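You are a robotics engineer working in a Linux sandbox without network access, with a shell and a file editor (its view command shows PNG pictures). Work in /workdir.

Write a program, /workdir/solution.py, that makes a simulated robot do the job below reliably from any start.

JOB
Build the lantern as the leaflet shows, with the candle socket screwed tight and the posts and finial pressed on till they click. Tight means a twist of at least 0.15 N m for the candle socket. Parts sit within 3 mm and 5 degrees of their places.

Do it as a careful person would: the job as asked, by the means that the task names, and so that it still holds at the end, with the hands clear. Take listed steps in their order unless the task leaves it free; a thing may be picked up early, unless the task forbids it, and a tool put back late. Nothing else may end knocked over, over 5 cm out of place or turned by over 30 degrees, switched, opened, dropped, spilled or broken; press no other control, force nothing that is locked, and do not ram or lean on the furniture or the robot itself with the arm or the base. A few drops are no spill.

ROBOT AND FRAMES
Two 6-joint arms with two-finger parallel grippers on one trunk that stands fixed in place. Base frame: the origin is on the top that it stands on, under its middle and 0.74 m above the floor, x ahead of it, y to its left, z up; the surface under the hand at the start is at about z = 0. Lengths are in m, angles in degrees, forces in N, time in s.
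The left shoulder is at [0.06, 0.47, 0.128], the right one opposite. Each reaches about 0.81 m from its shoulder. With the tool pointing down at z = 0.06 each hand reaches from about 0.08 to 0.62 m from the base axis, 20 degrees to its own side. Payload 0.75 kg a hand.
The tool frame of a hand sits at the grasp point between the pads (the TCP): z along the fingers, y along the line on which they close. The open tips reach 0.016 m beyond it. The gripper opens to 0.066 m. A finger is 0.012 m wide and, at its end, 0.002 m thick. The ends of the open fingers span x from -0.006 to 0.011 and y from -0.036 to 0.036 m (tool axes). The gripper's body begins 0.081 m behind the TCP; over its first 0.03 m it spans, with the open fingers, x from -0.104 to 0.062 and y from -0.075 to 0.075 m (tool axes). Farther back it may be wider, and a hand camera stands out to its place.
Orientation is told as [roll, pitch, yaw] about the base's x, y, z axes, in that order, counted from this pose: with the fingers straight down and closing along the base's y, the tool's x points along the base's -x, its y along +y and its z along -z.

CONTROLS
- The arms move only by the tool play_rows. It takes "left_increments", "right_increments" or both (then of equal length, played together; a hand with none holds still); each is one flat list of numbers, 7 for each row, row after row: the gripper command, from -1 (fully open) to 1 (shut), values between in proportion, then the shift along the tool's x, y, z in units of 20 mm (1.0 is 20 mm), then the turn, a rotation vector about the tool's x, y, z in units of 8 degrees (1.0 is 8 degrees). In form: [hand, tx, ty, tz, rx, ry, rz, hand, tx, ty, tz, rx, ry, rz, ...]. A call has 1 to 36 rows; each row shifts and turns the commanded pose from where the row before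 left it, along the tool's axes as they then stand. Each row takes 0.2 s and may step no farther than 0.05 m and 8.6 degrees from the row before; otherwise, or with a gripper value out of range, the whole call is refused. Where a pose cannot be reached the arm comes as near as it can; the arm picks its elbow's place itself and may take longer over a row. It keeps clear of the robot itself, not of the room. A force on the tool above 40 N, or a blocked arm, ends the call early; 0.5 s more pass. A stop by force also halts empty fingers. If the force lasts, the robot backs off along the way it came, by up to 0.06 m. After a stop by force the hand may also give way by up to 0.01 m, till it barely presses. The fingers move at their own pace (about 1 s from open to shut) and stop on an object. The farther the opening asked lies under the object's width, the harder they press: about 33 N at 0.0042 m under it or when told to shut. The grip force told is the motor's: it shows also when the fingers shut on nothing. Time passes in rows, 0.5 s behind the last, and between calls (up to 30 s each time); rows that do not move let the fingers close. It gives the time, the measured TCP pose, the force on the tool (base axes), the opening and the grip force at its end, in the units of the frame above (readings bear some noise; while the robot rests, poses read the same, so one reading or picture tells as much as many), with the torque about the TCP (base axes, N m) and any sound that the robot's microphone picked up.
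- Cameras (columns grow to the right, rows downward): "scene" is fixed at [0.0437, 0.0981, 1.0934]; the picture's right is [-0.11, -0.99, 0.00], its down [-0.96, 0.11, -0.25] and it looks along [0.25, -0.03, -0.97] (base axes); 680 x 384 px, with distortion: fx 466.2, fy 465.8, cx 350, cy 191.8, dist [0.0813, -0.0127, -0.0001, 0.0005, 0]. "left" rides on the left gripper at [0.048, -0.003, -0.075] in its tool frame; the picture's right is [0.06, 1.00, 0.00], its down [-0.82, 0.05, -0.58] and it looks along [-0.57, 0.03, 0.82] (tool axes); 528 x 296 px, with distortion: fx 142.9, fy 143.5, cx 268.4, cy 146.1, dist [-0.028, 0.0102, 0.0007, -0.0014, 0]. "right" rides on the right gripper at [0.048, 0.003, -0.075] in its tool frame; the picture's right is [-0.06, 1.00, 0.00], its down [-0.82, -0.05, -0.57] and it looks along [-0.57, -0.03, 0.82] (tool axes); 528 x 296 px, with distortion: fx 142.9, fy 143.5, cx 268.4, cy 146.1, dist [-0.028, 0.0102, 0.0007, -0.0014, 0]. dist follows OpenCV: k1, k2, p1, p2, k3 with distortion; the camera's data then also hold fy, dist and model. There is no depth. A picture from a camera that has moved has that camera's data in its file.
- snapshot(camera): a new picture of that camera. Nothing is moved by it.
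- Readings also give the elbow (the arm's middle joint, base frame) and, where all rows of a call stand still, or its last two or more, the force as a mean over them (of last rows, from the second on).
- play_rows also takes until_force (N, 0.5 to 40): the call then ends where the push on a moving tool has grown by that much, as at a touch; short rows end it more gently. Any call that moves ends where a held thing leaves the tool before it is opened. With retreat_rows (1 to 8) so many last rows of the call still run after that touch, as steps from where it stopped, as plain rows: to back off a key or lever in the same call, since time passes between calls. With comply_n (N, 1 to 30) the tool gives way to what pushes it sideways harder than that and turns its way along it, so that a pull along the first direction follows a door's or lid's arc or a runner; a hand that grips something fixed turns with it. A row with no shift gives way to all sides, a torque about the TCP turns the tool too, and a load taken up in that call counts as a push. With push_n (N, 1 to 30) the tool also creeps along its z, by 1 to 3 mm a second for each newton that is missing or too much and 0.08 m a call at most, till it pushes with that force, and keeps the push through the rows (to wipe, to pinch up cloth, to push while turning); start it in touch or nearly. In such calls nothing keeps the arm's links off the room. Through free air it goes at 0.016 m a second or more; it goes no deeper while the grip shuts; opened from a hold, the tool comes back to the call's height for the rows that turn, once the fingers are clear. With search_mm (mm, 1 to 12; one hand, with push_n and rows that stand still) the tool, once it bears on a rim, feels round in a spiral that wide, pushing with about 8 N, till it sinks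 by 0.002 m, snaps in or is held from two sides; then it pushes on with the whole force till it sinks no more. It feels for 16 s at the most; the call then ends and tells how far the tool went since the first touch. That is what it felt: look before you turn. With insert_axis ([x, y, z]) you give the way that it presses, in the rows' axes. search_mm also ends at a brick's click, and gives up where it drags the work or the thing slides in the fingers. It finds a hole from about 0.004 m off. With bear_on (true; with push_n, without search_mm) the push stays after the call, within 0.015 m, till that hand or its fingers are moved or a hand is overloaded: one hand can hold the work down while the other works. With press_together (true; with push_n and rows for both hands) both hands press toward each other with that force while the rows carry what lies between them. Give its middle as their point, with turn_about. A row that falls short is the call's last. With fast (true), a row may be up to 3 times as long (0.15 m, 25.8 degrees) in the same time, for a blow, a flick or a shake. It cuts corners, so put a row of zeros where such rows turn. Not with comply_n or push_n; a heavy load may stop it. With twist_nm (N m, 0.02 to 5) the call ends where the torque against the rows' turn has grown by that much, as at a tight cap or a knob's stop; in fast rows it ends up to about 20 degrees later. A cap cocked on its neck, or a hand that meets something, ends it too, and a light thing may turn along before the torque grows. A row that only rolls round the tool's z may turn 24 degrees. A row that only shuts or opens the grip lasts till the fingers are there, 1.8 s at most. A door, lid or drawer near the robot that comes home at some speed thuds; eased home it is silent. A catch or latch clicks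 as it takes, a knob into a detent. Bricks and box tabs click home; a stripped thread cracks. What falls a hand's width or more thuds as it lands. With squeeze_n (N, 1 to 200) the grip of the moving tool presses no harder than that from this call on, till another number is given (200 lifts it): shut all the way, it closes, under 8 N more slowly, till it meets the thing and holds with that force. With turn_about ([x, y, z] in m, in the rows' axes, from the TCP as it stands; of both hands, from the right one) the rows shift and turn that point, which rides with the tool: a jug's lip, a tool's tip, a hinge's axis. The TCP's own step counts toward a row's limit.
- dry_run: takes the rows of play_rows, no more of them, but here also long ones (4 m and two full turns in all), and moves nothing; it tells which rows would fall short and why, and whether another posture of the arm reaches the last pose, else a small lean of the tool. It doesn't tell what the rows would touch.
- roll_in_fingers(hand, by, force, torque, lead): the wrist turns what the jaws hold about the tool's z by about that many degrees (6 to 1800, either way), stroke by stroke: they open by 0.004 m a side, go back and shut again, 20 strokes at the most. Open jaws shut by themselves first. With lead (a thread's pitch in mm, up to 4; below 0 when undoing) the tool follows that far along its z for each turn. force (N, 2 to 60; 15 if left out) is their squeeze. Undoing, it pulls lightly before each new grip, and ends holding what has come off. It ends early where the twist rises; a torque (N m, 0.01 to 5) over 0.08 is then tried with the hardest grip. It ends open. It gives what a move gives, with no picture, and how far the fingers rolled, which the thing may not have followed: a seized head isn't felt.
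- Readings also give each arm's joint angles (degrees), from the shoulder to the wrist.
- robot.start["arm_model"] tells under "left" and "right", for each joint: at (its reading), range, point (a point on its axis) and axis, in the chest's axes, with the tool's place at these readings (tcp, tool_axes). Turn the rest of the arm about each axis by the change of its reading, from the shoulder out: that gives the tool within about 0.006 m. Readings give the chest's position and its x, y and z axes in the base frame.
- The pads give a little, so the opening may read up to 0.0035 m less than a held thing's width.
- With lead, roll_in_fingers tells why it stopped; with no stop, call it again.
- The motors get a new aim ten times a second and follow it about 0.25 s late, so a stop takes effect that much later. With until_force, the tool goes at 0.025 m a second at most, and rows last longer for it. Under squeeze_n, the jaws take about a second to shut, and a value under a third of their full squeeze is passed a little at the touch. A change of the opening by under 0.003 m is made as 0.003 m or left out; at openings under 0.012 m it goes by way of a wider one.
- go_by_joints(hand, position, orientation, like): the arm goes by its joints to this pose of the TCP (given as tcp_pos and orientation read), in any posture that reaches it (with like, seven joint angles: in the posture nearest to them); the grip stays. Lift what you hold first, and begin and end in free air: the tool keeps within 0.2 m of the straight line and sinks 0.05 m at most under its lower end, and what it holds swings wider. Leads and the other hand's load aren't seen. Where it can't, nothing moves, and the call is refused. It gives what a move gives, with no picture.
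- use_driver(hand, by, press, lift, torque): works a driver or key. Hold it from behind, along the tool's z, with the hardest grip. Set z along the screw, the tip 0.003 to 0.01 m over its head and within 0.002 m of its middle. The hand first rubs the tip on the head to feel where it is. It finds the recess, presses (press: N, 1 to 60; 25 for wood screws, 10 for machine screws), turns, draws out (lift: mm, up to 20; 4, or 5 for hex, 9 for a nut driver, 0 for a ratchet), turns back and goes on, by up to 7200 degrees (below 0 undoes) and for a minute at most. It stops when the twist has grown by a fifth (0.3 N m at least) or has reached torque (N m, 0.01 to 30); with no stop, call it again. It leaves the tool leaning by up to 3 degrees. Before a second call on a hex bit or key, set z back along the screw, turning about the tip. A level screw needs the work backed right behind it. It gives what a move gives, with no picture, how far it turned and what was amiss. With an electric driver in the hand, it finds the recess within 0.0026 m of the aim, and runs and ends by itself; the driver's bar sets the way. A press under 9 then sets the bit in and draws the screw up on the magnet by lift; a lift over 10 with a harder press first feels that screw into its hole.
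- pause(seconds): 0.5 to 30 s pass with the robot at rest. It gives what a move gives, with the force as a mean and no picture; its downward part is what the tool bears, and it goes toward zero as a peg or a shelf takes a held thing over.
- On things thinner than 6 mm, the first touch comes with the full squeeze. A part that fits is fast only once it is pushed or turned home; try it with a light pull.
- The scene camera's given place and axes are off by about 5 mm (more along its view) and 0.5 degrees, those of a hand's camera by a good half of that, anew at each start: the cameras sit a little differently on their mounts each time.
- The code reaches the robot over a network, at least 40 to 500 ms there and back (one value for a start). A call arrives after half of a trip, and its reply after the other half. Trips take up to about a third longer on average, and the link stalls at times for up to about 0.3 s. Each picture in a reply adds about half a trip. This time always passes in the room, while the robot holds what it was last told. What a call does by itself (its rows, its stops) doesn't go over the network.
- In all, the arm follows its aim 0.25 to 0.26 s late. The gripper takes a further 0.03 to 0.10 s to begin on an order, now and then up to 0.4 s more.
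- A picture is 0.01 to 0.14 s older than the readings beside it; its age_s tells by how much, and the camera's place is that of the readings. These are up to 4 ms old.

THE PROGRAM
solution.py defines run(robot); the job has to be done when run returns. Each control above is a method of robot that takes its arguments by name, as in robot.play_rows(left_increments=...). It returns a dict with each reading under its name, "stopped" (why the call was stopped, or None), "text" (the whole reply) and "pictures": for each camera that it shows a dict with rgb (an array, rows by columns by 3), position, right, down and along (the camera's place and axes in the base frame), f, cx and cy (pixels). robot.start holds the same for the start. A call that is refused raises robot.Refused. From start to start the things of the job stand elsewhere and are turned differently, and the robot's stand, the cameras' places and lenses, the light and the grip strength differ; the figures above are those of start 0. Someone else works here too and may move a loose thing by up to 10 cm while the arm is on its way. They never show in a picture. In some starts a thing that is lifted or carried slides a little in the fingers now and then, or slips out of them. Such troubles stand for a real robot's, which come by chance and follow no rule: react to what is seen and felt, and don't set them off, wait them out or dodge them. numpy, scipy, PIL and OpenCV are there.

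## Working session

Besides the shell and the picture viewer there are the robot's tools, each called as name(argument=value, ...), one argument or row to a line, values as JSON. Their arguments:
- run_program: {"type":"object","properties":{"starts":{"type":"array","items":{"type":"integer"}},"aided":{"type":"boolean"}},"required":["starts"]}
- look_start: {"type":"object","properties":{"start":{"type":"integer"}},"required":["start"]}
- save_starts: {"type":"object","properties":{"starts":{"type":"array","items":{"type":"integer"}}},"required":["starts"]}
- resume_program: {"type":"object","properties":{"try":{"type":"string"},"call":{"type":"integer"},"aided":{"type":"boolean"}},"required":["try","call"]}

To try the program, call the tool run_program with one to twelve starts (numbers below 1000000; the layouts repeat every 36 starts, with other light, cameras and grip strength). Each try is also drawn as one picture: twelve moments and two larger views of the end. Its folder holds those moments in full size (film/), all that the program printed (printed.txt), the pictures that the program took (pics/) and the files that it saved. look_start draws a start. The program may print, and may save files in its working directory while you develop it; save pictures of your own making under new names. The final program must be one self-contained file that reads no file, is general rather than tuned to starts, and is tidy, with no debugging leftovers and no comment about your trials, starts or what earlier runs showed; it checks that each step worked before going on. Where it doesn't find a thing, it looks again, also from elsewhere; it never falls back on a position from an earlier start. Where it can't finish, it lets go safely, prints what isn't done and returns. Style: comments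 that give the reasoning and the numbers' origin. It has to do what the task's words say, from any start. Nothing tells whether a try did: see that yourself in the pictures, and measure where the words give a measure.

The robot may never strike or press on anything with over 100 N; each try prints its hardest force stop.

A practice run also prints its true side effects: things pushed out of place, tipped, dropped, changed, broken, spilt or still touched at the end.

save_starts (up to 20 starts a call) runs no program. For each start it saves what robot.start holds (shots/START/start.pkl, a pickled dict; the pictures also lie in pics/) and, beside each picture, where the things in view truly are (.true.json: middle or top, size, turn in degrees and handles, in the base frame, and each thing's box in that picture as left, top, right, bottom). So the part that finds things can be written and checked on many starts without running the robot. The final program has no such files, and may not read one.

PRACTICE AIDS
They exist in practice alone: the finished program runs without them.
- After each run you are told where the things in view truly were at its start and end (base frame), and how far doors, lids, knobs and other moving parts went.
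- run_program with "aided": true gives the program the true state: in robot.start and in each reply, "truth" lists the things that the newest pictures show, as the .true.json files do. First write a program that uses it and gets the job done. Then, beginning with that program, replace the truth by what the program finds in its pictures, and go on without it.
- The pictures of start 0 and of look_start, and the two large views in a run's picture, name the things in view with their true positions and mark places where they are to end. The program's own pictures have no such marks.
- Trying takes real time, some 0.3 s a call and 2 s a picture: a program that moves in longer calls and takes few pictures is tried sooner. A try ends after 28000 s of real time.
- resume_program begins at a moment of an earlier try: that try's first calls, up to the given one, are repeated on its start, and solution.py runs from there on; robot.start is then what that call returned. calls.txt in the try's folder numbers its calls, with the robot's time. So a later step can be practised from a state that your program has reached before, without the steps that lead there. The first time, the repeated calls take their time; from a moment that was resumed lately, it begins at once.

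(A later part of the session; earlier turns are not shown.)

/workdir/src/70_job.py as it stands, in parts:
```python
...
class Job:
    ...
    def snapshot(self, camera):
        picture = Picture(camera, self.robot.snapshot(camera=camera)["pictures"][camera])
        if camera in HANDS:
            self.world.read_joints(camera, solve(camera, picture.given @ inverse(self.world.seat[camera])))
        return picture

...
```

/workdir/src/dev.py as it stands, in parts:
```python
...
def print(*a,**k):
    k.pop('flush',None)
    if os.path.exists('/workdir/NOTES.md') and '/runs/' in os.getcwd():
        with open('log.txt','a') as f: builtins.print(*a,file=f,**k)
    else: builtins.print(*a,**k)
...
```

```bash
cd /workdir; cat src/40_motion.py src/50_plan.py
```

```text
# ---------------------------------------------------------------------------------- keeping clear

OPEN = 66 * MM


@functools.lru_cache(None)
def finger_balls(width):
    """Balls (x, y, z, radius) that fill the two tapering fingers, in the tool frame."""
    balls = []
    for z in (15, 10, 3, -6, -18, -32, -48, -62):
        radius = np.interp(z, (-55, -35, -15, 5, 16), (25, 23, 15.5, 7, 2)) / 2
        near, far = np.interp(z, (-62, -40, 16), (26, 20, 8.3)), np.interp(z, (-55, 16), (-28, -1.5))
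        for x, side in itertools.product(np.linspace(far + 0.7 * radius, near - 0.7 * radius, 3), (1, -1)):
            balls.append((x, side * (width / MM / 2 + radius), z, radius))
    return np.array(balls) * MM


# Rail, motor housing, camera and wrist, as the other hand's camera shows them, and 3 mm more.
HAND_BALLS = np.array([(x, y, -84, 16) for x in (-18, 10) for y in range(-63, 64, 18)]
                      + [(x, y, z, 19) for x in (-45, -72, -101) for y in (-11, 11) for z in (-105, -122)]
                      + [(52, 0, -81, 15), (38, 0, -104, 15)] + [(0, 0, z, 46) for z in (-130, -165, -200)]) * MM
FOREARM_BALLS = np.array([(0, 0, z, 36 if 90 < z < 200 else 52) for z in range(0, 281, 40)]) * MM
UPPER_ARM_BALLS = np.array([(0, 0, z, 52) for z in range(130, 311, 45)]) * MM


def load_balls(shape, frame):
    """Points all over a held shape, as balls without a radius."""
    points = []
    for middle, half in shape.bulk:
        size = half if len(half) == 3 else half[[0, 0, 1]]
        grid = np.array(list(itertools.product(*(np.linspace(-1, 1, 2 + int(h / 0.012)) for h in size))))
        if len(half) == 2:
            grid[:, :2] = unit(grid[:, :2])
        points.append(middle + size * grid[np.abs(grid).max(axis=1) > 0.7])
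    return np.pad(carry(frame, np.vstack(points)), ((0, 0), (0, 1)))


def arm_balls(width, load=None):
    """Balls that fill the upper arm, the forearm and the hand with its load, and what their gaps count.
    The fingers' place is known much better than the outline of the rest, so theirs count threefold."""
    hand = [(HAND_BALLS, 1), (finger_balls(round(width, 3)), 3)]
    if load is not None:
        hand.append((load_balls(load.shape, load.local), 1))
    return [np.vstack([np.c_[balls, np.full(len(balls), gain)] for balls, gain in link])
            for link in ([(UPPER_ARM_BALLS, 1)], [(FOREARM_BALLS, 1)], hand)]


class Room:
    """Tells how far one arm stays from the table and from a list of (shape, pose) pairs."""

    def __init__(self, world, hand, things, balls, table=True):
        self.world, self.hand, self.balls, self.table = world, hand, balls, table
        self.bulk = [(carry(frame, middle), frame[:3, :3], half) for shape, frame in things
                     for middle, half in shape.bulk]
        self.radius, self.gain = np.vstack(balls)[:, 3:].T

    def clearance(self, joints):
        """The least gap for each row of joints; gaps over 5 cm are not told apart."""
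        frames = self.world.links(self.hand, np.atleast_2d(joints))
        points = np.concatenate([balls[:, :3] @ frame[:, :3, :3].transpose(0, 2, 1) + frame[:, None, :3, 3]
                                 for balls, frame in zip(self.balls, frames)], axis=1)
        flat = points.reshape(-1, 3)
        gap = flat[:, 2] + (0 if self.table else 1)
        squares = np.square(flat).sum(axis=1)
        for middle, axes, half in self.bulk:
            near = np.flatnonzero(squares - 2 * flat @ middle + middle @ middle < (np.linalg.norm(half) + 0.1) ** 2)
            local = np.abs((flat[near] - middle) @ axes)
            beyond = (local if len(half) == 3 else np.c_[np.hypot(local[:, 0], local[:, 1]), local[:, 2]]) - half
            distance = np.linalg.norm(np.maximum(beyond, 0), axis=1) + np.minimum(beyond.max(axis=1), 0)
            gap[near] = np.minimum(gap[near], distance)
        return np.minimum(((gap.reshape(points.shape[:2]) - self.radius) * self.gain).min(axis=1), 0.05)

    def route(self, start, goal):
        """Joint waypoints from start to goal: straight if that is free, else up and over."""
        def lifted(joints, height):
            return np.clip(solve(self.hand, raised(forward(self.hand, joints), height)), JOINT_LOW, JOINT_HIGH)

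        def trials():
            yield [start, goal]
            for up, down in sorted(itertools.product((0, 0.03, 0.07, 0.12, 0.18), repeat=2), key=sum)[1:]:
                yield [start, lifted(start, up), lifted(goal, down), goal]
            random = self.world.random
            for count in range(400):
                ends = lifted(start, random.uniform(0, 0.12)), lifted(goal, random.uniform(0, 0.12))
                ways = np.linspace(*ends, 3 + count % 2)[1:-1]
                ways = ways + random.normal(size=ways.shape) * (18, 14, 14, 25, 20, 25) * DEG * (0.5 + count / 300)
                yield [start, ends[0], *np.clip(ways - (0, 10 * DEG, 0, 0, 0, 0), JOINT_LOW, JOINT_HIGH), ends[1], goal]

        # In mid-air the arm cuts corners and trails by a centimetre or two; near the ends it may
        # be as close to things as the ends themselves are.
        ends = self.clearance(np.array([start, goal]))
        if ends[1] < -2 * MM:
            raise NoWay(f"there is no room for the {self.hand} arm")
        best, shortfall = None, np.inf
        for count, trial in enumerate(trials()):
            path = np.vstack([start, *between(trial, 2.5 * DEG)])
            gone = np.cumsum(np.append(0, np.linalg.norm(np.diff(path, axis=0), axis=1))) * 0.3
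            wanted = np.minimum(0.022, np.minimum(ends[0] + 0.25 * gone, ends[1] + 0.25 * (gone[-1] - gone)))
            gaps = self.clearance(path)
            short = (wanted - gaps).max() + (gaps < np.minimum(ends.min() - MM, 4 * MM)).any()
            if short < shortfall:
                best, shortfall = trial, short
            if shortfall < (2 + count / 25) * MM:
                return best
        raise NoWay(f"the {self.hand} arm has no free way")


def between(waypoints, step):
    """Rows of joints, no more than a step apart, that lead from the first waypoint through the rest."""
    return [row for a, b in zip(waypoints, waypoints[1:]) if np.abs(b - a).max() > 1e-6
            for row in np.linspace(a, b, 1 + int(np.ceil(np.abs(b - a).max() / step)))[1:]]


# ---------------------------------------------------------------------------------- moving

def lag(joints):
    """How far friction keeps each joint behind its command, as moves to and fro show it. The
    shoulder's grows with the load as the arm stretches out."""
    return np.array([0.33 * DEG, 0.52 * DEG + 0.0068 * joints[1], 0.42 * DEG, 0.05 * DEG, 0.05 * DEG, 0.25 * DEG])


def sides(change):
    """The side to which each joint's command leads for a move: none where it hardly has to turn."""
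    return np.clip(change / (0.12 * DEG), -1, 1)


def resting_pose(world, hand):
    """A pose close to the shoulder, clear of the work, that hides little of it from the scene camera."""
    eye = world.camera("scene")[0][:3, 3]
    spots = np.array(list(itertools.product(np.arange(0.03, 0.54, 0.03), np.arange(-0.45, 0.63, 0.03), [0.0])))
    poses = []
    for outward, (radius, height, lean) in itertools.product((20, 45, 70, 95), ((0.2, 0.3, 0), (0.3, 0.42, 40))):
        towards = -SENSE[hand] * outward * DEG
        poses.append(pose(SHOULDER[hand] * (1, 1, 0) + turn(2, towards) @ (radius, 0, height),
                          tool_axes(towards, lean * DEG)))
    room = Room(world, hand, world.scene(()), arm_balls(OPEN))
    return min((tool for tool in poses if room.clearance(solve(hand, tool))[0] > 0.03), key=lambda tool: np.isfinite(
        first_hits(world.arm(hand, solve(hand, tool)), eye, unit(spots - eye))[0]).sum())


class Arms:
    """Drives the arms to true poses, through their readings' errors and their joints' friction."""

    def __init__(self, robot, world):
        self.robot, self.world = robot, world
        self.reply = robot.start
        self.opening = dict.fromkeys(HANDS, OPEN)
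        self.aim = dict(world.joints)       # the commanded joints, as far as they are known
        self.rest = {hand: resting_pose(world, hand) for hand in HANDS}

    def call(self, control, **arguments):
        try:
            self.reply = getattr(self.robot, control)(**arguments)
        except self.robot.Refused as refusal:
            raise Trouble(f"{control} was refused: {refusal}") from None
        for hand in HANDS:
            self.world.read_joints(hand, solve(hand, read_pose(self.reply, hand)))
            self.world.width[hand] = self.reply[hand + "_width"]
        return self.reply

    def play(self, hand, aims, **options):
        """Plays one row for each row of joints, or more where the step is too long for one."""
        rows, last = [], forward(hand, self.aim[hand])
        for tool in forward(hand, np.array(aims)):
            step = inverse(last) @ tool
            shift, twist = step[:3, 3], spin_of(step[:3, :3])
            count = int(max(np.linalg.norm(shift) / 0.048, np.linalg.norm(twist) / (8.4 * DEG))) + 1
            rows += [[1 - 2 * self.opening[hand] / OPEN, *(shift @ spin(twist * k / count) / count / 0.02),
                      *(twist / count / (8 * DEG))] for k in range(count)]
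            last = tool
        for first in range(0, len(rows), 36):
            self.call("play_rows", **{hand + "_increments": np.ravel(rows[first:first + 36]).tolist()}, **options)
            if self.reply["stopped"]:
                break
        self.aim[hand] = self.world.joints[hand] if self.reply["stopped"] or "push_n" in options else aims[-1]
        return self.reply

    def room(self, hand):
        world, load = self.world, self.world.load(hand)
        return Room(world, hand, world.scene([OTHER[hand]], [load]),
                    arm_balls(max(world.width[hand], self.opening[hand]), load))

    def free(self, reply):
        if reply["stopped"]:
            raise Trouble(f"a move was cut short: {reply['stopped']}")

    def arrive(self, hand, route, tool, trust):
        """Plays a route and ends it from half a degree beyond the friction's reach, with every joint
        turning as it will when the tool sinks. The lag is then known, and with it the command;
        trust is how much this one reading counts in that, as each move has some noise of its own."""
        goal = route[-1]
        change = self.world.joints_for(hand, raised(tool, -0.01)) - goal
        way, behind = np.where(change > -0.02 * DEG, 1, -1), lag(goal)
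        rest = goal + sides(change) * behind
        rows = between(route[:-1] + [goal - way * (behind + 0.5 * DEG)], 6 * DEG)
        self.free(self.play(hand, rows + rows[-1:] + [goal + way * behind] * 2 + [rest]))
        self.aim[hand] = rest + trust * (self.world.joints[hand] - goal)

    def travel(self, hand, tool, *next_poses):
        """Goes to a pose round whatever is in the way, ready to sink from there. The other arm
        withdraws if it hinders that or the poses that come next."""
        world, other = self.world, OTHER[hand]
        goals = world.joints_for(hand, np.array([tool, *next_poses]))
        if joint_room(goals[0]) < -3 * DEG:
            raise NoWay(f"the {hand} arm does not reach")
        balls = self.room(hand).balls
        if Room(world, hand, world.arm(other, world.joints[other]), balls, table=False).clearance(goals).min() < 5 * MM:
            self.park(other)
        try:
            route = self.room(hand).route(world.joints[hand], goals[0])
        except NoWay:
            self.park(other)
            route = self.room(hand).route(world.joints[hand], goals[0])
        self.arrive(hand, route, tool, 1.0)

    def visit(self, hand, tool):
        """Goes roughly to a pose, which is enough for a look."""
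        goal = self.world.joints_for(hand, tool)
        if np.abs(goal - self.world.joints[hand]).max() > 3 * DEG:
            rows = between(self.room(hand).route(self.world.joints[hand], goal), 6 * DEG)
            self.free(self.play(hand, rows + rows[-1:]))

    def park(self, hand):
        self.visit(hand, self.rest[hand])

    def settle(self, hand, tool, near, point=(0, 0, 0)):
        """Moves to a pose close by, again and again until a point of the tool is near enough to its aim."""
        for count in range(5):
            error = carry(self.world.pose(hand), point) - carry(tool, point)
            if np.linalg.norm(error * (1, 1, 0.5)) < near * (1 + count / 8) and miss(self.world.pose(hand), tool)[1] < DEG:
                return
            self.arrive(hand, [self.aim[hand], self.world.joints_for(hand, tool)], tool, 0.6)

    def line(self, hand, tool, step):
        """Rows straight to a pose, each joint's command leading by its lag."""
        start = self.world.pose(hand)
        twist = np.append(tool[:3, 3] - start[:3, 3], spin_of(tool[:3, :3] @ start[:3, :3].T))
        length = np.linalg.norm(twist[:3])
        count = int(length / step) + 1
        path = self.world.joints_for(hand, np.array([nudged(start, twist * k / count) for k in range(count + 1)]))
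        return [joints + sides((joints - before) * count * min(0.01 / max(length, 1e-4), 1)) * lag(joints)
                for before, joints in zip(path, path[1:])]

    def slide(self, hand, tool, step=8 * MM, **options):
        rows = self.line(hand, tool, step)
        return self.play(hand, rows + rows[-1:], **options)

    def rise(self, hand, height):
        self.free(self.slide(hand, raised(self.world.pose(hand), height), 12 * MM))

    def press(self, hand, force, rows=5, **options):
        """Pushes straight down with a force, whatever way the tool leans."""
        down = -forward(hand, self.aim[hand])[2, :3]
        return self.play(hand, [self.aim[hand]] * rows, push_n=force, insert_axis=down.tolist(), **options)

    def grip(self, hand, opening, **options):
        self.opening[hand] = opening
        return self.play(hand, [self.aim[hand]] * 3, **options)
# ---------------------------------------------------------------------------------- choosing grips

Plan = collections.namedtuple("Plan", "cost hand part grip goal")
# grips: (cost, tool pose on the part); width: of the part between the pads; opening: of the fingers
# round it; squeeze in N; lift: what frees it from where it stands; stroke: its way into its place.
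Handling = collections.namedtuple("Handling", "grips width opening squeeze lift stroke")
ALL_ROUND = np.arange(24) * 15 * DEG
SQUARE = np.arange(4) * 90 * DEG
STANDOFF = 50 * MM      # how far over a grip the free travel ends: the fingers then clear every part
HOVER = 25 * MM         # and how far over the start of a stroke


def pinches(point, depth, headings, leans, middle=2.5):
    """Grips with the fingertips so many mm past a point. Upright ones are preferred: they see and
    press best. The fingers' middle lies 2.5 mm along the tool's x."""
    return [((lean / 40) ** 2 * (1.5 if lean < 0 else 1),
             pose(np.array(point) * MM, tool_axes(towards, lean * DEG)) @ pose(np.array([-middle, 0, depth - 16]) * MM))
            for towards in headings for lean in leans]


def pane_grips():
    return [(cost + abs(along) / 40, grip) for along in (0, 14, -14, 26, -26)
            for cost, grip in pinches((along, 0, 119), 11, SQUARE[::2], range(-40, 71, 10))]


def frame_grips():
    """Across a bar, as deep as the table allows."""
    grips = []
    for side, along, lean in itertools.product(SQUARE, (0, 18, -18), range(-35, 56, 10)):
        low = 2.2 + 5 * np.cos(lean * DEG) + 5 * abs(np.sin(lean * DEG))
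        grips += [(cost + abs(along) / 30, pose(axes=turn(2, side)) @ grip)
                  for cost, grip in pinches((along, 56, low), 5, SQUARE[::2], [lean])]
    return grips


def righting_grips(height, depth):
    """Grips on a lying part that lean by 90 degrees less once it stands; an even split is preferred."""
    return [(((abs(lean) - 40) / 40) ** 2, grip) for lean in range(-90, 91, 5) if abs(lean) >= 25
            for _, grip in pinches((0, 0, height), depth, SQUARE[::2], [lean])]


def handling(grips, width, spare, squeeze, lift, stroke):
    return Handling(grips, width * MM, min((width + 2 * spare) * MM, OPEN), squeeze, lift * MM, stroke * MM)


DISH = handling(pinches((0, 0, 11), 8.3, ALL_ROUND, (0, 12, -12, 24)), 55, 6, 8, 25, 17)
LYING_SOCKET = handling(righting_grips(29, 8), 28.5, 7, 200, 30, 5)
# Screwing turns the hand round its own axis, which has to be the socket's.
SOCKET = handling(pinches((0, 0, 30), 9, ALL_ROUND, [0], middle=0), 28.5, 7, 200, 25, 15)
CANDLE = handling(pinches((0, 0, 44), 11, ALL_ROUND, (0, 15, -15, 30, 45)), 20, 8, 15, 25, 20)
POST = handling(pinches((0, 0, 114), 14, SQUARE, range(-30, 61, 10)), 23, 6, 200, 30, 15)
PANE = handling(pane_grips(), 4, 7, 200, 40, 131)
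FRAME = handling(frame_grips(), 32, 7, 200, 25, 12)
ROOF = handling(pinches((0, 0, 60), 8, ALL_ROUND, range(-30, 61, 10)), 32, 7, 200, 25, 13)
FINIAL = handling(righting_grips(19.4, 8), 28, 7, 200, 30, 12)


def turned(frame, headings, cost=0.0):
    """Goals that differ by a turn about their upright axis."""
    return [(cost, frame @ pose(axes=turn(2, towards))) for towards in headings]


def strain(room, tools, heights):
    """A cost for each tool pose, also raised by some heights: 0 where the joints and the gaps are
    roomy, growing as either gets tight, infinite where it cannot be done."""
    _, first, back = np.unique(tools.reshape(-1, 16).round(4) + 0.0, axis=0, return_index=True, return_inverse=True)
    distinct = tools.reshape(-1, 4, 4)[first]
    joints = np.array([room.world.joints_for(room.hand, raised(distinct, height)) for height in heights])
    spare = joint_room(joints).min(axis=0)
    # The wrist must not have to swing over on the way up.
    spare[np.abs(joints[-1] - joints[0]).max(axis=1) > 70 * DEG] = -1
    gap = np.where(spare > 0, 0.05, -1.0)
    for rows in joints:
        some = np.flatnonzero(gap > 0)
        if len(some):
            gap[some] = np.minimum(gap[some], room.clearance(rows[some]))
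    cost = (np.maximum(1 - spare / (10 * DEG), 0) * 1.5 + np.maximum(1 - gap / (5 * MM), 0) * 4
            + np.maximum(1 - gap / (15 * MM), 0) + np.square(joints[0][:, [3, 5]] / (170 * DEG)).sum(axis=1) * 0.4)
    # A stretched arm is sluggish and turns each move's noise into a wide swing of elbow and wrist.
    cost += np.maximum((75 * DEG - joints[:, :, 2].min(axis=0)) / (25 * DEG), 0) ** 2
    return np.where(gap > 0, cost, np.inf)[back.ravel()].reshape(tools.shape[:-2])


def choose(world, part, how, goals, hands=HANDS):
    """The hand, grip and goal that take a part to one of its goals with the least strain."""
    grip_cost, grips = (np.array(column) for column in zip(*how.grips))
    goal_cost, frames = (np.array(column) for column in zip(*goals))
    best = Plan(np.inf, None, part, None, None)
    for hand in hands:
        here = Room(world, hand, world.scene(()), arm_balls(how.opening))
        taking = grip_cost + strain(here, world.pose(part) @ grips, (0, STANDOFF / 2, STANDOFF))
        usable = np.flatnonzero(taking < best.cost)
        if len(usable):
            there = Room(world, hand, world.scene((), [part]), arm_balls(how.opening))
            total = (taking[usable] + goal_cost[:, None]
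                     + strain(there, frames[:, None] @ grips[usable], (0, how.stroke, max(how.stroke + HOVER, STANDOFF))))
            goal, grip = np.unravel_index(total.argmin(), total.shape)
            if total.min() < best.cost:
                best = Plan(total.min(), hand, part, grips[usable[grip]], frames[goal])
    return best


def viewpoints(world, hand, point, ranges, rises):
    """Tool poses all round a point whose camera has it just past the fingertips, with their headings."""
    tools, headings = [], []
    for towards, distance, rise in itertools.product(ALL_ROUND, ranges, rises):
        axes = tool_axes(towards, (68 - rise) * DEG)
        sight = turn(2, towards) @ turn(1, rise * DEG)[:, 0]
        tools.append(pose(point - distance * sight - axes @ world.seat[hand][:3, 3], axes))
        headings.append(towards)
    return np.array(tools), np.array(headings)


def lookout(world, hand, marks, busy=(), across=None, ranges=(0.2, 0.25, 0.3), rises=(12, 25, 40)):
    """A pose from which a hand sees some points well, clear of the other arm where it is and at
    some poses to come; if a heading is given, it looks across that. Returns a cost and the pose."""
    other = OTHER[hand]
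    worker = [world.arm(other, world.joints_for(other, tool)) for tool in busy]
    room = Room(world, hand, world.scene([other] if busy else []) + sum(worker, []), arm_balls(OPEN))
    middle = marks.mean(axis=0)
    tools, headings = viewpoints(world, hand, middle, ranges, rises)
    joints = world.joints_for(hand, tools)
    cost = strain(room, tools, [0]) + np.linalg.norm(tools[:, :3, 3] - middle, axis=1) * 6
    cost += np.minimum(np.abs(joints - world.joints[hand]).sum(axis=1) / (120 * DEG), 0.6)
    if across is not None:
        cost += np.cos(headings - across) ** 2 * 1.5
    screens = world.scene([other] if busy else [])
    best = np.inf, None
    for index in np.argsort(cost)[:40]:
        if cost[index] >= best[0]:
            break
        eye = (tools[index] @ world.seat[hand])[:3, 3]
        reach = np.linalg.norm(marks - eye, axis=1)
        hidden = np.mean(first_hits(screens, eye, unit(marks - eye))[0] < reach - 0.03)
        total = cost[index] + 4 * hidden + max(1 - room.clearance(joints[index])[0] / 0.03, 0) * 4
        if total < best[0]:
            best = total, tools[index]
    return best


# Where each part belongs, in the frame of what carries it.
DISH_PLACE = pose((0, 0, BASE_TOP))
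SOCKET_PLACE = pose((0, 0, BASE_TOP + 2 * MM))
CANDLE_PLACE = pose((0, 0, 21 * MM))
POST_PLACES = [pose((POST_OFFSET * x, POST_OFFSET * y, BASE_TOP)) for x, y in CORNERS]
PANE_PLACES = [pose(axes=turn(2, side)) @ pose((POST_OFFSET, 0, BASE_TOP), turn(2, 90 * DEG)) for side in SQUARE]
FRAME_PLACE = pose((0, 0, BASE_TOP + 130 * MM))
ROOF_PLACE = pose((0, 0, 0.5 * MM))
FINIAL_PLACE = pose((0, 0, 67.5 * MM))
# The leaflet's order of the panes, and their order round the lantern, anticlockwise from above.
PANES = ("green", "blue", "red", "yellow")
PANES_ROUND = ("red", "yellow", "blue", "green")
```

```bash
cd /workdir; cat src/60_find.py src/70_job.py src/dev.py src/exp.py
```

```text
# ---------------------------------------------------------------------------------- finding things

TABLE = np.array([(-0.06, -0.58), (0.60, 0.72)])     # corners of the top, as far as the arms work on it


def doubt(shift, tilt=0.0, yaw=0.0, rise=None):
    """A pose's uncertainty from mm across and up, and degrees of tilt and yaw."""
    return np.array([shift * MM] * 2 + [(shift if rise is None else rise) * MM] + [tilt * DEG] * 2 + [yaw * DEG])


def grid(area, step):
    """Points on the table at the middles of cells, about a step wide, that fill an area."""
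    counts = np.ceil((area[1] - area[0]) / step - 1e-6).astype(int)
    cells = (np.array(list(np.ndindex(*counts))) + 0.5) / counts
    return np.pad(area[0] + cells * (area[1] - area[0]), ((0, 0), (0, 1)))


def area_round(point, reach):
    return np.clip(point[:2] + reach * np.array([[-1], [1]]), *TABLE)


class Search:
    """Looks for a body, with all that rides on it, in one picture."""

    def __init__(self, world, picture, body):
        self.world, self.picture, self.body = world, picture, body
        self.family = world.family(body)
        # Pixels that show other known things, or lie on the picture's border, are covered.
        camera = world.camera(picture.camera)[0]
        columns, rows = np.meshgrid(*(np.arange(1, size, 3) for size in picture.size))
        rays = picture.rays(np.c_[columns.ravel(), rows.ravel()]) @ camera[:3, :3].T
        others = world.scene(without=[member for member, _ in self.family])
        mask = np.isfinite(first_hits(others, camera[:3, 3], rays)[0]).reshape(rows.shape)
        mask[[0, -1]], mask[:, [0, -1]] = True, True
        mask = cv2.resize(mask.astype(np.uint8), None, fx=3, fy=3, interpolation=cv2.INTER_NEAREST)
        self.covered = cv2.dilate(mask, np.ones((5, 5), np.uint8))
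        # Most of the rest of the top is bare, which gives the table's colour in this light.
        tint, top = picture.tints(0.8), picture.pixels(carry(inverse(camera), grid(TABLE, 0.01)))[None]
        bare = sample(tint, top)[sample(self.covered, top, cv2.INTER_NEAREST) == 0]
        self.tint = tint - np.median(bare if len(bare) else tint.reshape(-1, 3), axis=0).astype(np.float32)

    def judge(self, frame, shifts):
        """The best few (likeness, pose) among a pose's shifts. A few edges weed out most of them."""
        camera = self.world.camera(self.picture.camera)[0]
        edges = Edges.of_all(self.picture, camera, [(member.shape, frame @ local) for member, local in self.family])
        if np.sum(~edges.crease) < 10:
            return []
        edges.keep(self.world.random.permutation(len(edges)))
        for count, kept in ((16, 80), (120, 3)):
            some = copy.copy(edges)
            some.keep(slice(count))
            pixels = self.picture.pixels(some.seen + (shifts @ camera[:3, :3])[:, None])
            score = some.likeness(self.tint, self.covered, pixels, 1.6)
            best = np.argsort(-score)[:kept]
            shifts, score = shifts[best], score[best]
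        return [(value, pose(shift) @ frame) for value, shift in zip(score, shifts)]

    def scan(self, area, rests):
        """Slides the outline over an area of the table in all its turns; the best places come first.
        It is drawn anew for each tile, as it changes with the angle of view."""
        eye, radius = self.world.camera(self.picture.camera)[0][:3, 3], self.body.shape.radius
        tile = min(0.22 if self.picture.camera == "scene" else 0.1, (area[1] - area[0]).max())
        found = []
        for centre, (rest, period) in itertools.product(grid(area, tile), rests):
            pixel = np.linalg.norm(centre - eye) / self.picture.focal[0]
            shifts = grid(np.array([[-1, -1], [1, 1]]) * tile / 2, max(min(1.8 * pixel, radius / 7), 1.5 * MM))
            # From one turn to the next, the rim moves by some 6 px.
            for towards in np.arange(0, period + 1e-6, np.clip(6 * pixel / radius, 7 * DEG, 30 * DEG)):
                found += self.judge(pose(centre, turn(2, towards)) @ rest, shifts)
        return sorted(found, key=lambda entry: -entry[0])

    def place(self, area=TABLE, rests=None, refuted=(), least=0.55):
        """Fits the body at the best places in turn and leaves it at the best of them, if enough of
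        its edges match there. Tells whether they did."""
        world, body = self.world, self.body
        before, tried = world.save(), []
        best, merit = before, 0
        for score, frame in self.scan(area, rests or body.rests):
            if score < 0.07 or len(tried) == 8:
                break
            if (any(miss(frame, other)[0] < 12 * MM and miss(frame, other)[1] < 20 * DEG for other in tried)
                    or any(miss(frame, other)[0] < 25 * MM for other in refuted)):
                continue
            tried.append(frame)
            world.restore(before)
            world.put(body, frame, doubt(5, 0.05, np.clip(0.4 / body.shape.radius, 4, 15), 0.3))
            shares = [world.observe(self.picture, member, least=0.45) for member, _ in self.family]
            share = np.mean([share for share in shares if share is not None] or [0])
            fitted = sum(value for value, _ in self.judge(body.local, np.zeros((1, 3))))
            if share > least and share * fitted > merit:
                best, merit = world.save(), share * fitted
            Search.log.append((round(float(fitted), 2), round(float(share), 2), frame[:2, 3].round(3)))
        world.restore(best)
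        return merit > 0
Search.log=[]
# ---------------------------------------------------------------------------------- the job

# Between flat pads a part can slide along them and swivel, but hardly anything else.
SLIDING = np.array([1 * MM, 0.15 * MM, 1 * MM, 0.25 * DEG, 1.5 * DEG, 0.25 * DEG])


def tipped(degrees, height, middle=0):
    """A part's pose when tipped over about a point of its axis, so many mm up, that lies at a height."""
    return pose((0, 0, height * MM), turn(1, degrees * DEG)) @ pose((0, 0, -middle * MM))


class Job:
    def __init__(self, robot):
        self.robot = robot
        self.world = world = World(robot.start)
        self.arms = Arms(robot, world)
        upright, square = (np.eye(4), 0), (np.eye(4), 90 * DEG)
        self.base = world.add("base", base_shape(), square)
        self.dish = world.add("dish", dish_shape(), upright, (tipped(180, 11.5), 0))
        self.socket = world.add("socket", socket_shape(), (tipped(90, 14.4, 19), 360 * DEG), upright, (tipped(180, 38.5), 0))
        self.candle = world.add("candle", candle_shape(), upright, (tipped(90, 9.8, 28), 360 * DEG))
        self.frame = world.add("frame", frame_shape(), square)
        self.roof = world.add("roof", roof_shape(), square)
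        self.finial = world.add("finial", finial_shape(), (tipped(82, 13, 17), 360 * DEG), upright)
        self.holder = world.add("holder", holder_shape(), (np.eye(4), 180 * DEG))
        self.rack = world.add("rack", rack_shape(), (np.eye(4), 360 * DEG))
        self.shelves = world.add("shelves", shelves_shape(), upright)
        self.leaflet = world.add("leaflet", leaflet_shape(), (tipped(30, 0), 0))
        self.posts = [world.add(f"post{index}", post_shape(), (tipped(90, 11.6, 65), 360 * DEG)) for index in range(4)]
        self.panes = {colour: world.add(colour, pane_shape(colour), (tipped(90, 0, 64), 360 * DEG)) for colour in PANES}
        # Both lean a little in their slots, and may stand off their middles.
        for post, slot in zip(self.posts, POST_SLOTS):
            world.put(post, pose((slot, 0, 24 * MM)), doubt(0.6, 0.5, 1, 0.3), self.holder)
        for pane, slot in zip(self.panes.values(), PANE_SLOTS):
            world.put(pane, pose((0, slot, 8 * MM)), np.array([1.5 * MM, 0.6 * MM, 0.3 * MM, 1.3 * DEG, 0.2 * DEG, 0.5 * DEG]), self.rack)
        self.fingers = world.add("fingers", None)

    # ------------------------------------------------------------------------------ looking

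    def snapshot(self, camera):
        picture = Picture(camera, self.robot.snapshot(camera=camera)["pictures"][camera])
        if camera in HANDS:
            self.world.read_joints(camera, solve(camera, picture.given @ inverse(self.world.seat[camera])))
        return picture

    def see_fingers(self, picture):
        world, hand = self.world, picture.camera
        self.fingers.shape = finger_shape(world.width[hand])
        world.put(self.fingers, np.eye(4), doubt(0.25, 0.15, 0.15), hand)
        world.observe(picture, self.fingers, [OTHER[hand]])
        self.fingers.local = None

    def look(self, camera, *bodies):
        """Takes a picture and learns from the bodies in it; tells how well each one matched."""
        picture = self.snapshot(camera)
        return {body: self.world.observe(picture, body) for body in bodies if body.local is not None}

    # ------------------------------------------------------------------------------ handling

    def plan(self, part, how, goals):
        plan = choose(self.world, part, how, goals)
        if plan.hand is None:
            raise Trouble(f"no grip takes the {part.name} to its place")
        return plan

    def take(self, plan, how):
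        world, arms, hand, part = self.world, self.arms, plan.hand, plan.part
        arms.opening[hand] = how.opening
        arms.travel(hand, raised(world.pose(part) @ plan.grip, STANDOFF), world.pose(part) @ plan.grip)
        self.look(hand, self.base, part)
        arms.settle(hand, raised(world.pose(part) @ plan.grip, STANDOFF), 1.5 * MM)
        arms.free(arms.slide(hand, world.pose(part) @ plan.grip))
        self.look(hand, part)
        arms.grip(hand, 0, squeeze_n=how.squeeze)
        if not how.width - 4 * MM < world.width[hand] < how.width + 1.5 * MM:
            raise Trouble(f"the fingers shut to {world.width[hand] / MM:.1f} mm on the {part.name}")
        world.hand_over(part, hand, doubt(0.6, 0.6, 0.6))
        arms.rise(hand, how.lift)

    def watch(self, part, stops):
        """Has the idle hand look at the foot of a held part. The holding hand's camera judges
        distance poorly, so a view across its own is best."""
        world, idle = self.world, OTHER[part.parent]
        marks = load_balls(part.shape, stops[1] @ part.local)[:, :3]
        marks = marks[marks[:, 2] < marks[:, 2].min() + 0.04]
        _, tool = lookout(world, idle, marks, stops, heading(stops[0][:3, 1]) + np.pi / 2)
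        if tool is not None and miss(world.pose(idle), tool)[0] > 12 * MM:
            self.arms.opening[idle] = OPEN
            with contextlib.suppress(NoWay):
                self.arms.visit(idle, tool)

    def line_up(self, part, how, carrier, place, *marks):
        """Brings a held part to just over its place, by eye."""
        world, arms, hand = self.world, self.arms, part.parent

        def tool(height):
            return raised(world.pose(carrier) @ place, height) @ inverse(part.local)

        arms.travel(hand, tool(how.stroke + HOVER), tool(0))
        self.watch(part, [tool(0), tool(how.stroke), tool(STANDOFF)])
        world.loosen(part, 2 * SLIDING)
        for near in (2.0 * MM, 0.9 * MM):
            for camera in (hand, OTHER[hand]):
                self.look(camera, self.base, *marks, part)
            arms.settle(hand, tool(how.stroke + 4 * MM), near, part.local[:3, 3])
        return tool

    def let_go(self, part, how, carrier):
        world, arms, hand = self.world, self.arms, part.parent
        arms.grip(hand, how.opening)
        world.hand_over(part, carrier, doubt(1, 1, 1))
        arms.rise(hand, STANDOFF)
        self.look(hand, self.base, part)

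    def fit(self, part, how, carrier, places, *marks, push=None):
        world, arms = self.world, self.arms
        plan = self.plan(part, how, [(cost, world.pose(carrier) @ place) for cost, place in places])
        place = inverse(world.pose(carrier)) @ plan.goal
        self.take(plan, how)
        tool = self.line_up(part, how, carrier, place, *marks)
        arms.slide(plan.hand, tool(-2 * MM), 3 * MM)
        if push:
            arms.press(plan.hand, push)
        world.loosen(part, SLIDING)
        self.look(OTHER[plan.hand], self.base, part)
        self.look(plan.hand, self.base, part)
        return plan, place
# ======== DEV HOOKS ========
import pickle, os, time, json
SHORT={'lantern base':'base','drip dish':'dish','lantern candle':'candle','candle socket':'socket','roof finial':'finial','tin roof':'roof','top frame':'frame','post holder':'holder','pane holder':'rack','grooved post':'post'}
DEV=dict(n=0,k=0,truth=None)
np.set_printoptions(linewidth=200,suppress=True,precision=1)
import builtins
def print(*a,**k):
    k.pop('flush',None)
    if os.path.exists('/workdir/NOTES.md') and '/runs/' in os.getcwd():
        with open('log.txt','a') as f: builtins.print(*a,file=f,**k)
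    else: builtins.print(*a,**k)
class Spy:
    def __init__(s,robot): s.r=robot;s.start=robot.start;s.Refused=robot.Refused
    def __getattr__(s,name):
        def f(**k):
            DEV['n']+=1
            r=getattr(s.r,name)(**k)
            if 'truth' in r: DEV['truth']=r['truth']
            if name!='snapshot':
                h=k.get('hand') or ('left' if 'left_increments' in k else 'right')
                o={a:(np.round(b,2).tolist() if isinstance(b,list) else b) for a,b in k.items() if 'incre' not in a and a!='hand'}
                extra={a:b for a,b in r.items() if not any(t in a for t in('tcp_pos','orientation','force','torque','width','joint','elbow','chest','text','time','truth','pictures','stopped'))}
                print('  #%d t%.0f %s %s rows%d %s F%s w%.1f g%.0f %s %s'%(DEV['n'],r['time'],name[:4],h[0],len(k.get(h+'_increments',[]))//7,o or '',np.round(r.get(h+'_mean force',r[h+'_contact_force'])).astype(int),r[h+'_width']*1e3,r[h+'_grasp_force'],r['stopped'] or '',extra or ''))
                with open('texts.txt','a') as t: t.write('#%d %s\n%s\n'%(DEV['n'],name,r['text']))
            return r
        return f
def state_of(job):
    w=job.world;nm=lambda p:p if p is None or isinstance(p,str) else '@'+p.name
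    return dict(state=w.state.copy(),spread=w.spread.copy(),bodies={k:(nm(b.parent),b.local) for k,b in w.bodies.items()},joints=dict(w.joints),width=dict(w.width),
      arms={k:dict(getattr(job.arms,k)) for k in('aim','opening')},n=DEV['n'],k=DEV['k'],memo=getattr(job,'memo',None))
def restore(job,S):
    w=job.world;w.state,w.spread=S['state'].copy(),S['spread'].copy();w.joints.update(S['joints']);w.width.update(S['width'])
    for k,(p,l) in S['bodies'].items(): w.bodies[k].parent=w.bodies[p[1:]] if p and p[0]=='@' else p;w.bodies[k].local=l
    for k,v in S['arms'].items(): getattr(job.arms,k).update(v)
    if S.get('memo') is not None: job.memo=S['memo']
    DEV['n'],DEV['k']=S['n'],S['k']
def checkpoint(job,name):
    pickle.dump(state_of(job),open('cp_%s.pkl'%name,'wb'));print('== checkpoint',name,'call',DEV['n'],'cpu %.0f'%time.process_time(),flush=True)
_snap=Job.snapshot
def snap(self,camera):
    data=self.robot.snapshot(camera=camera)
    picture=Picture(camera,data['pictures'][camera])
    if camera in HANDS: self.world.read_joints(camera,solve(camera,picture.given@inverse(self.world.seat[camera])))
    DEV['k']+=1;os.makedirs('looks',exist_ok=True)
    pickle.dump((camera,data['pictures'][camera],state_of(self),data.get('truth')),open('looks/%03d.pkl'%DEV['k'],'wb'))
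    return picture
Job.snapshot=snap
_look=Job.look
def look(self,camera,*bodies,**k):
    w=self.world;before={b:(b.local.copy()) for b in bodies if b.local is not None}
    r=_look(self,camera,*bodies,**k)
    print('  look%d %s'%(DEV['k'],camera[0]),' '.join('%s:%s'%(b.name,'-' if v is None else '%.2f(%.1fmm %.1fd)'%(v,miss(before[b],b.local)[0]/MM,miss(before[b],b.local)[1]/DEG)) for b,v in r.items() if b in before))
    pickle.dump(state_of(self),open('looks/%03d_after.pkl'%DEV['k'],'wb'))
    return r
Job.look=look
def twist_txt(a,b): return '[%.1f %.1f %.1f]mm [%.1f %.1f %.1f]d'%(*(a[:3,3]-b[:3,3])/MM,*spin_of(a[:3,:3]@b[:3,:3].T)/DEG)
for _n in('travel','slide'):
    def _w(f,n):
        def g(self,hand,tool,*a,**k):
            n0=DEV['n'];r=f(self,hand,tool,*a,**k)
            if DEV['n']>n0: print('     %s err'%n,twist_txt(self.world.pose(hand),tool))
            return r
        return g
    setattr(Arms,_n,_w(getattr(Arms,_n),_n))
_plan=Job.plan
def plan(self,part,how,goals,*a,**k):
    p=_plan(self,part,how,goals,*a,**k);lean=lambda T:int(round(np.arccos(np.clip(-T[2,2],-1,1))/DEG*(1 if T[2,0]<=1e-6 else -1)))
    print('PLAN',part.name,p.hand,'lean',lean(self.world.pose(part)@p.grip),lean(p.goal@p.grip),'cost %.1f'%p.cost);return p
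Job.plan=plan

_arrive=Arms.arrive
def arrive(self,hand,route,tool,trust):
    _arrive(self,hand,route,tool,trust)
    if trust<1: print('     arrive err',twist_txt(self.world.pose(hand),tool))
Arms.arrive=arrive
# ======== EXPERIMENT ========
def truth_survey(job):
    import sys;sys.path.insert(0,'/workdir')
    import dev_env as D, feas
    i=int(os.getcwd().split('start')[-1].split('_')[0]);cwd=os.getcwd();os.chdir('/workdir');W=feas.world(i);os.chdir(cwd)
    w=job.world
    for k,b in W.bodies.items():
        w.put(w.bodies[k],W.pose(b),doubt(2,0.05,2,0.2) if k[:4]!='post' and k not in PANES else doubt(2,1,2,0.3))
    job.look('scene',job.base,job.frame,job.holder)
    base=w.pose(job.base)[:3,3]
    for h in HANDS:
        pic=job.snapshot(h);job.see_fingers(pic)
        job.look(h,job.base,job.frame,job.holder)
    job.arms.park('right')
    for h,az in(('left',-1),('right',1)):
        for a,lean in((0,0),(60,25),(110,10),(60,45)):
            R=tool_axes(az*a*DEG,lean*DEG);p=base+(0,0,0.27 if lean<30 else .25)-0.12*np.array([R[0,2],R[1,2],0])+(0,-az*0.1,0)
            try: job.arms.travel(h,pose(p,R))
            except Trouble as e: print(e);continue
            job.look(h,job.base,job.frame,job.holder,job.dish,job.socket,job.finial,job.candle,job.roof,*job.posts,*job.panes.values())
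        job.arms.park(h)
    print({h:(w.state[w.offset[h]]/DEG,w.state[w.foot[h]]*1e3) for h in HANDS})
def tell(*names):
    T=DEV['truth'] or [];T=list(T.values()) if isinstance(T,dict) else T
    B=[t for t in T if t['name']=='lantern base']
    for t in T:
        if any(n in t['name'] for n in names):
            c=np.array(t['centre'])
            if B:
                c=(c-np.array(B[0]['centre'])*(1,1,0))@turn(2,B[0]['yaw']*DEG)
                if abs(c[:2]).max()>.1: continue
            print('   TRUE',t['name'],c*1e3,'yaw',t['yaw']-(B[0]['yaw'] if B else 0),'tilt',t['tilt'],t['foot_top_z'],'base',B and (B[0]['centre'],B[0]['yaw']))
def report(job,part,carrier,place):
    print('  RESULT',part.name,twist_txt(job.world.pose(part),job.world.pose(carrier)@place));tell(part.name.rstrip('0123'))
def s_dish(job):
    plan,place=job.fit(job.dish,DISH,job.base,turned(DISH_PLACE,ALL_ROUND));report(job,job.dish,job.base,place)
    job.let_go(job.dish,DISH,job.base);report(job,job.dish,job.base,place)
def s_stand(job):
    plan,place=job.fit(job.socket,LYING_SOCKET,job.base,sum((turned(P,ALL_ROUND) for P in PANE_PLACES),[]));report(job,job.socket,job.base,place)
    job.let_go(job.socket,LYING_SOCKET,job.base);report(job,job.socket,job.base,place)
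def s_screw(job):
    a=job.arms;w=job.world
    plan,place=job.fit(job.socket,SOCKET,job.base,turned(raised(SOCKET_PLACE,3*MM),ALL_ROUND),job.dish);report(job,job.socket,job.base,place)
    h=plan.hand
    a.grip(h,SOCKET.opening);w.hand_over(job.socket,job.base,doubt(1,1,1));job.look(OTHER[h],job.base,job.socket)
    tool=w.pose(h)
    rolls=np.arange(-170,171,5)*DEG;Q=np.tile(w.joints[h],(len(rolls),1));Q[:,5]=rolls
    print((a.room(h).clearance(Q)*1e3).astype(int))
    def roll(by,step,**o):
        q=a.aim[h].copy();g=q.copy();g[5]+=SENSE[h]*by
        n=int(np.ceil(abs(by)/step));rows=[1-2*a.opening[h]/OPEN,0,0,0,0,0,by/n/(8*DEG)]*n
        r=a.call('play_rows',**{h+'_increments':rows},**o);a.aim[h]=w.joints[h] if r['stopped'] else g
        print('     M',r[h+'_ft_torque'],'j6 %.0f'%(w.joints[h][5]/DEG),'tcp',w.pose(h)[:3,3]*1e3);return r
    for k in range(8):
        roll(-110*DEG-SENSE[h]*a.aim[h][5],20*DEG)
        a.grip(h,0,squeeze_n=200)
        r=roll(220*DEG,7*DEG,twist_nm=0.2)
        if r['stopped']: roll(25*DEG,2*DEG,twist_nm=0.2)
        a.grip(h,SOCKET.opening)
        w.loosen(job.socket,doubt(.3,.3,0,1));job.look(OTHER[h],job.base,job.socket);report(job,job.socket,job.base,place)
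        if r['stopped']: break
    a.rise(h,STANDOFF);job.look(h,job.base,job.socket)
def s_candle(job):
    plan,place=job.fit(job.candle,CANDLE,job.socket,turned(CANDLE_PLACE,ALL_ROUND),job.socket);report(job,job.candle,job.socket,place)
    job.let_go(job.candle,CANDLE,job.socket);report(job,job.candle,job.socket,place)
def s_post(k):
    def f(job):
        P=job.posts[k]
        plan,place=job.fit(P,POST,job.base,turned(POST_PLACES[k],SQUARE));report(job,P,job.base,place)
        for n in(10,20,30):
            r=job.arms.press(plan.hand,n);job.world.loosen(P,SLIDING);job.look(OTHER[plan.hand],job.base,P);report(job,P,job.base,place)
        job.let_go(P,POST,job.base);report(job,P,job.base,place)
    return f
def s_pane(c):
    def f(job):
        P=job.panes[c];base=job.world.pose(job.base)
        front=int(np.argmin([(base@X)[0,3] for X in PANE_PLACES]))
        plan,place=job.fit(P,PANE,job.base,turned(PANE_PLACES[(front+PANES_ROUND.index(c))%4],SQUARE[::2]),*job.posts);report(job,P,job.base,place)
        job.let_go(P,PANE,job.base);report(job,P,job.base,place)
    return f
def s_any(name,how,carrier,places,marks=lambda j:[],push=()):
    def f(job):
        P=getattr(job,name);C=getattr(job,carrier)
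        plan,place=job.fit(P,how,C,places,*marks(job));report(job,P,C,place)
        for n in push:
            r=job.arms.press(plan.hand,n);job.world.loosen(P,SLIDING);job.look(OTHER[plan.hand],job.base,P);report(job,P,C,place)
        job.let_go(P,how,C);report(job,P,C,place)
    return f
STEPS=[('survey',truth_survey),('dish',s_dish),('stand',s_stand),('screw',s_screw),('candle',s_candle)]+[('post%d'%k,s_post(k)) for k in range(4)]
STEPS+=[(c,s_pane(c)) for c in PANES]+[('frame',s_any('frame',FRAME,'base',turned(FRAME_PLACE,SQUARE),lambda j:j.posts)),('roof',s_any('roof',ROOF,'frame',turned(ROOF_PLACE,SQUARE),lambda j:[j.frame])),
  ('finial',s_any('finial',FINIAL,'roof',turned(FINIAL_PLACE,ALL_ROUND),lambda j:[j.roof],(10,20)))]
RESUME=None
def run(robot):
    robot=Spy(robot);steps=STEPS
    if RESUME:
        robot.start=pickle.load(open('/workdir/runs/%s/start.pkl'%RESUME[0],'rb'));job=Job(robot);restore(job,pickle.load(open('/workdir/runs/%s/cp_%s.pkl'%RESUME[:2],'rb')))
        steps=STEPS[[n for n,_ in STEPS].index(RESUME[2]):]
    else: job=Job(robot)
    pickle.dump({k:v for k,v in robot.start.items()},open('start.pkl','wb'))
    for name,f in steps:
        f(job);checkpoint(job,name)
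```

```bash
cd /workdir; cat > solution.py <<'E'
import time
def run(robot):
    t=time.time();print('begin',time.strftime('%X'))
    for k in range(3):
        robot.play_rows(left_increments=[-1,0,0,0.05*(-1)**k,0,0,0]*25);print(k,round(time.time()-t,1))
    robot.snapshot(camera='scene');print('snap',round(time.time()-t,1))
    robot.snapshot(camera='left');print('snap',round(time.time()-t,1),time.strftime('%X'))
E
```

```text
(no output)
```

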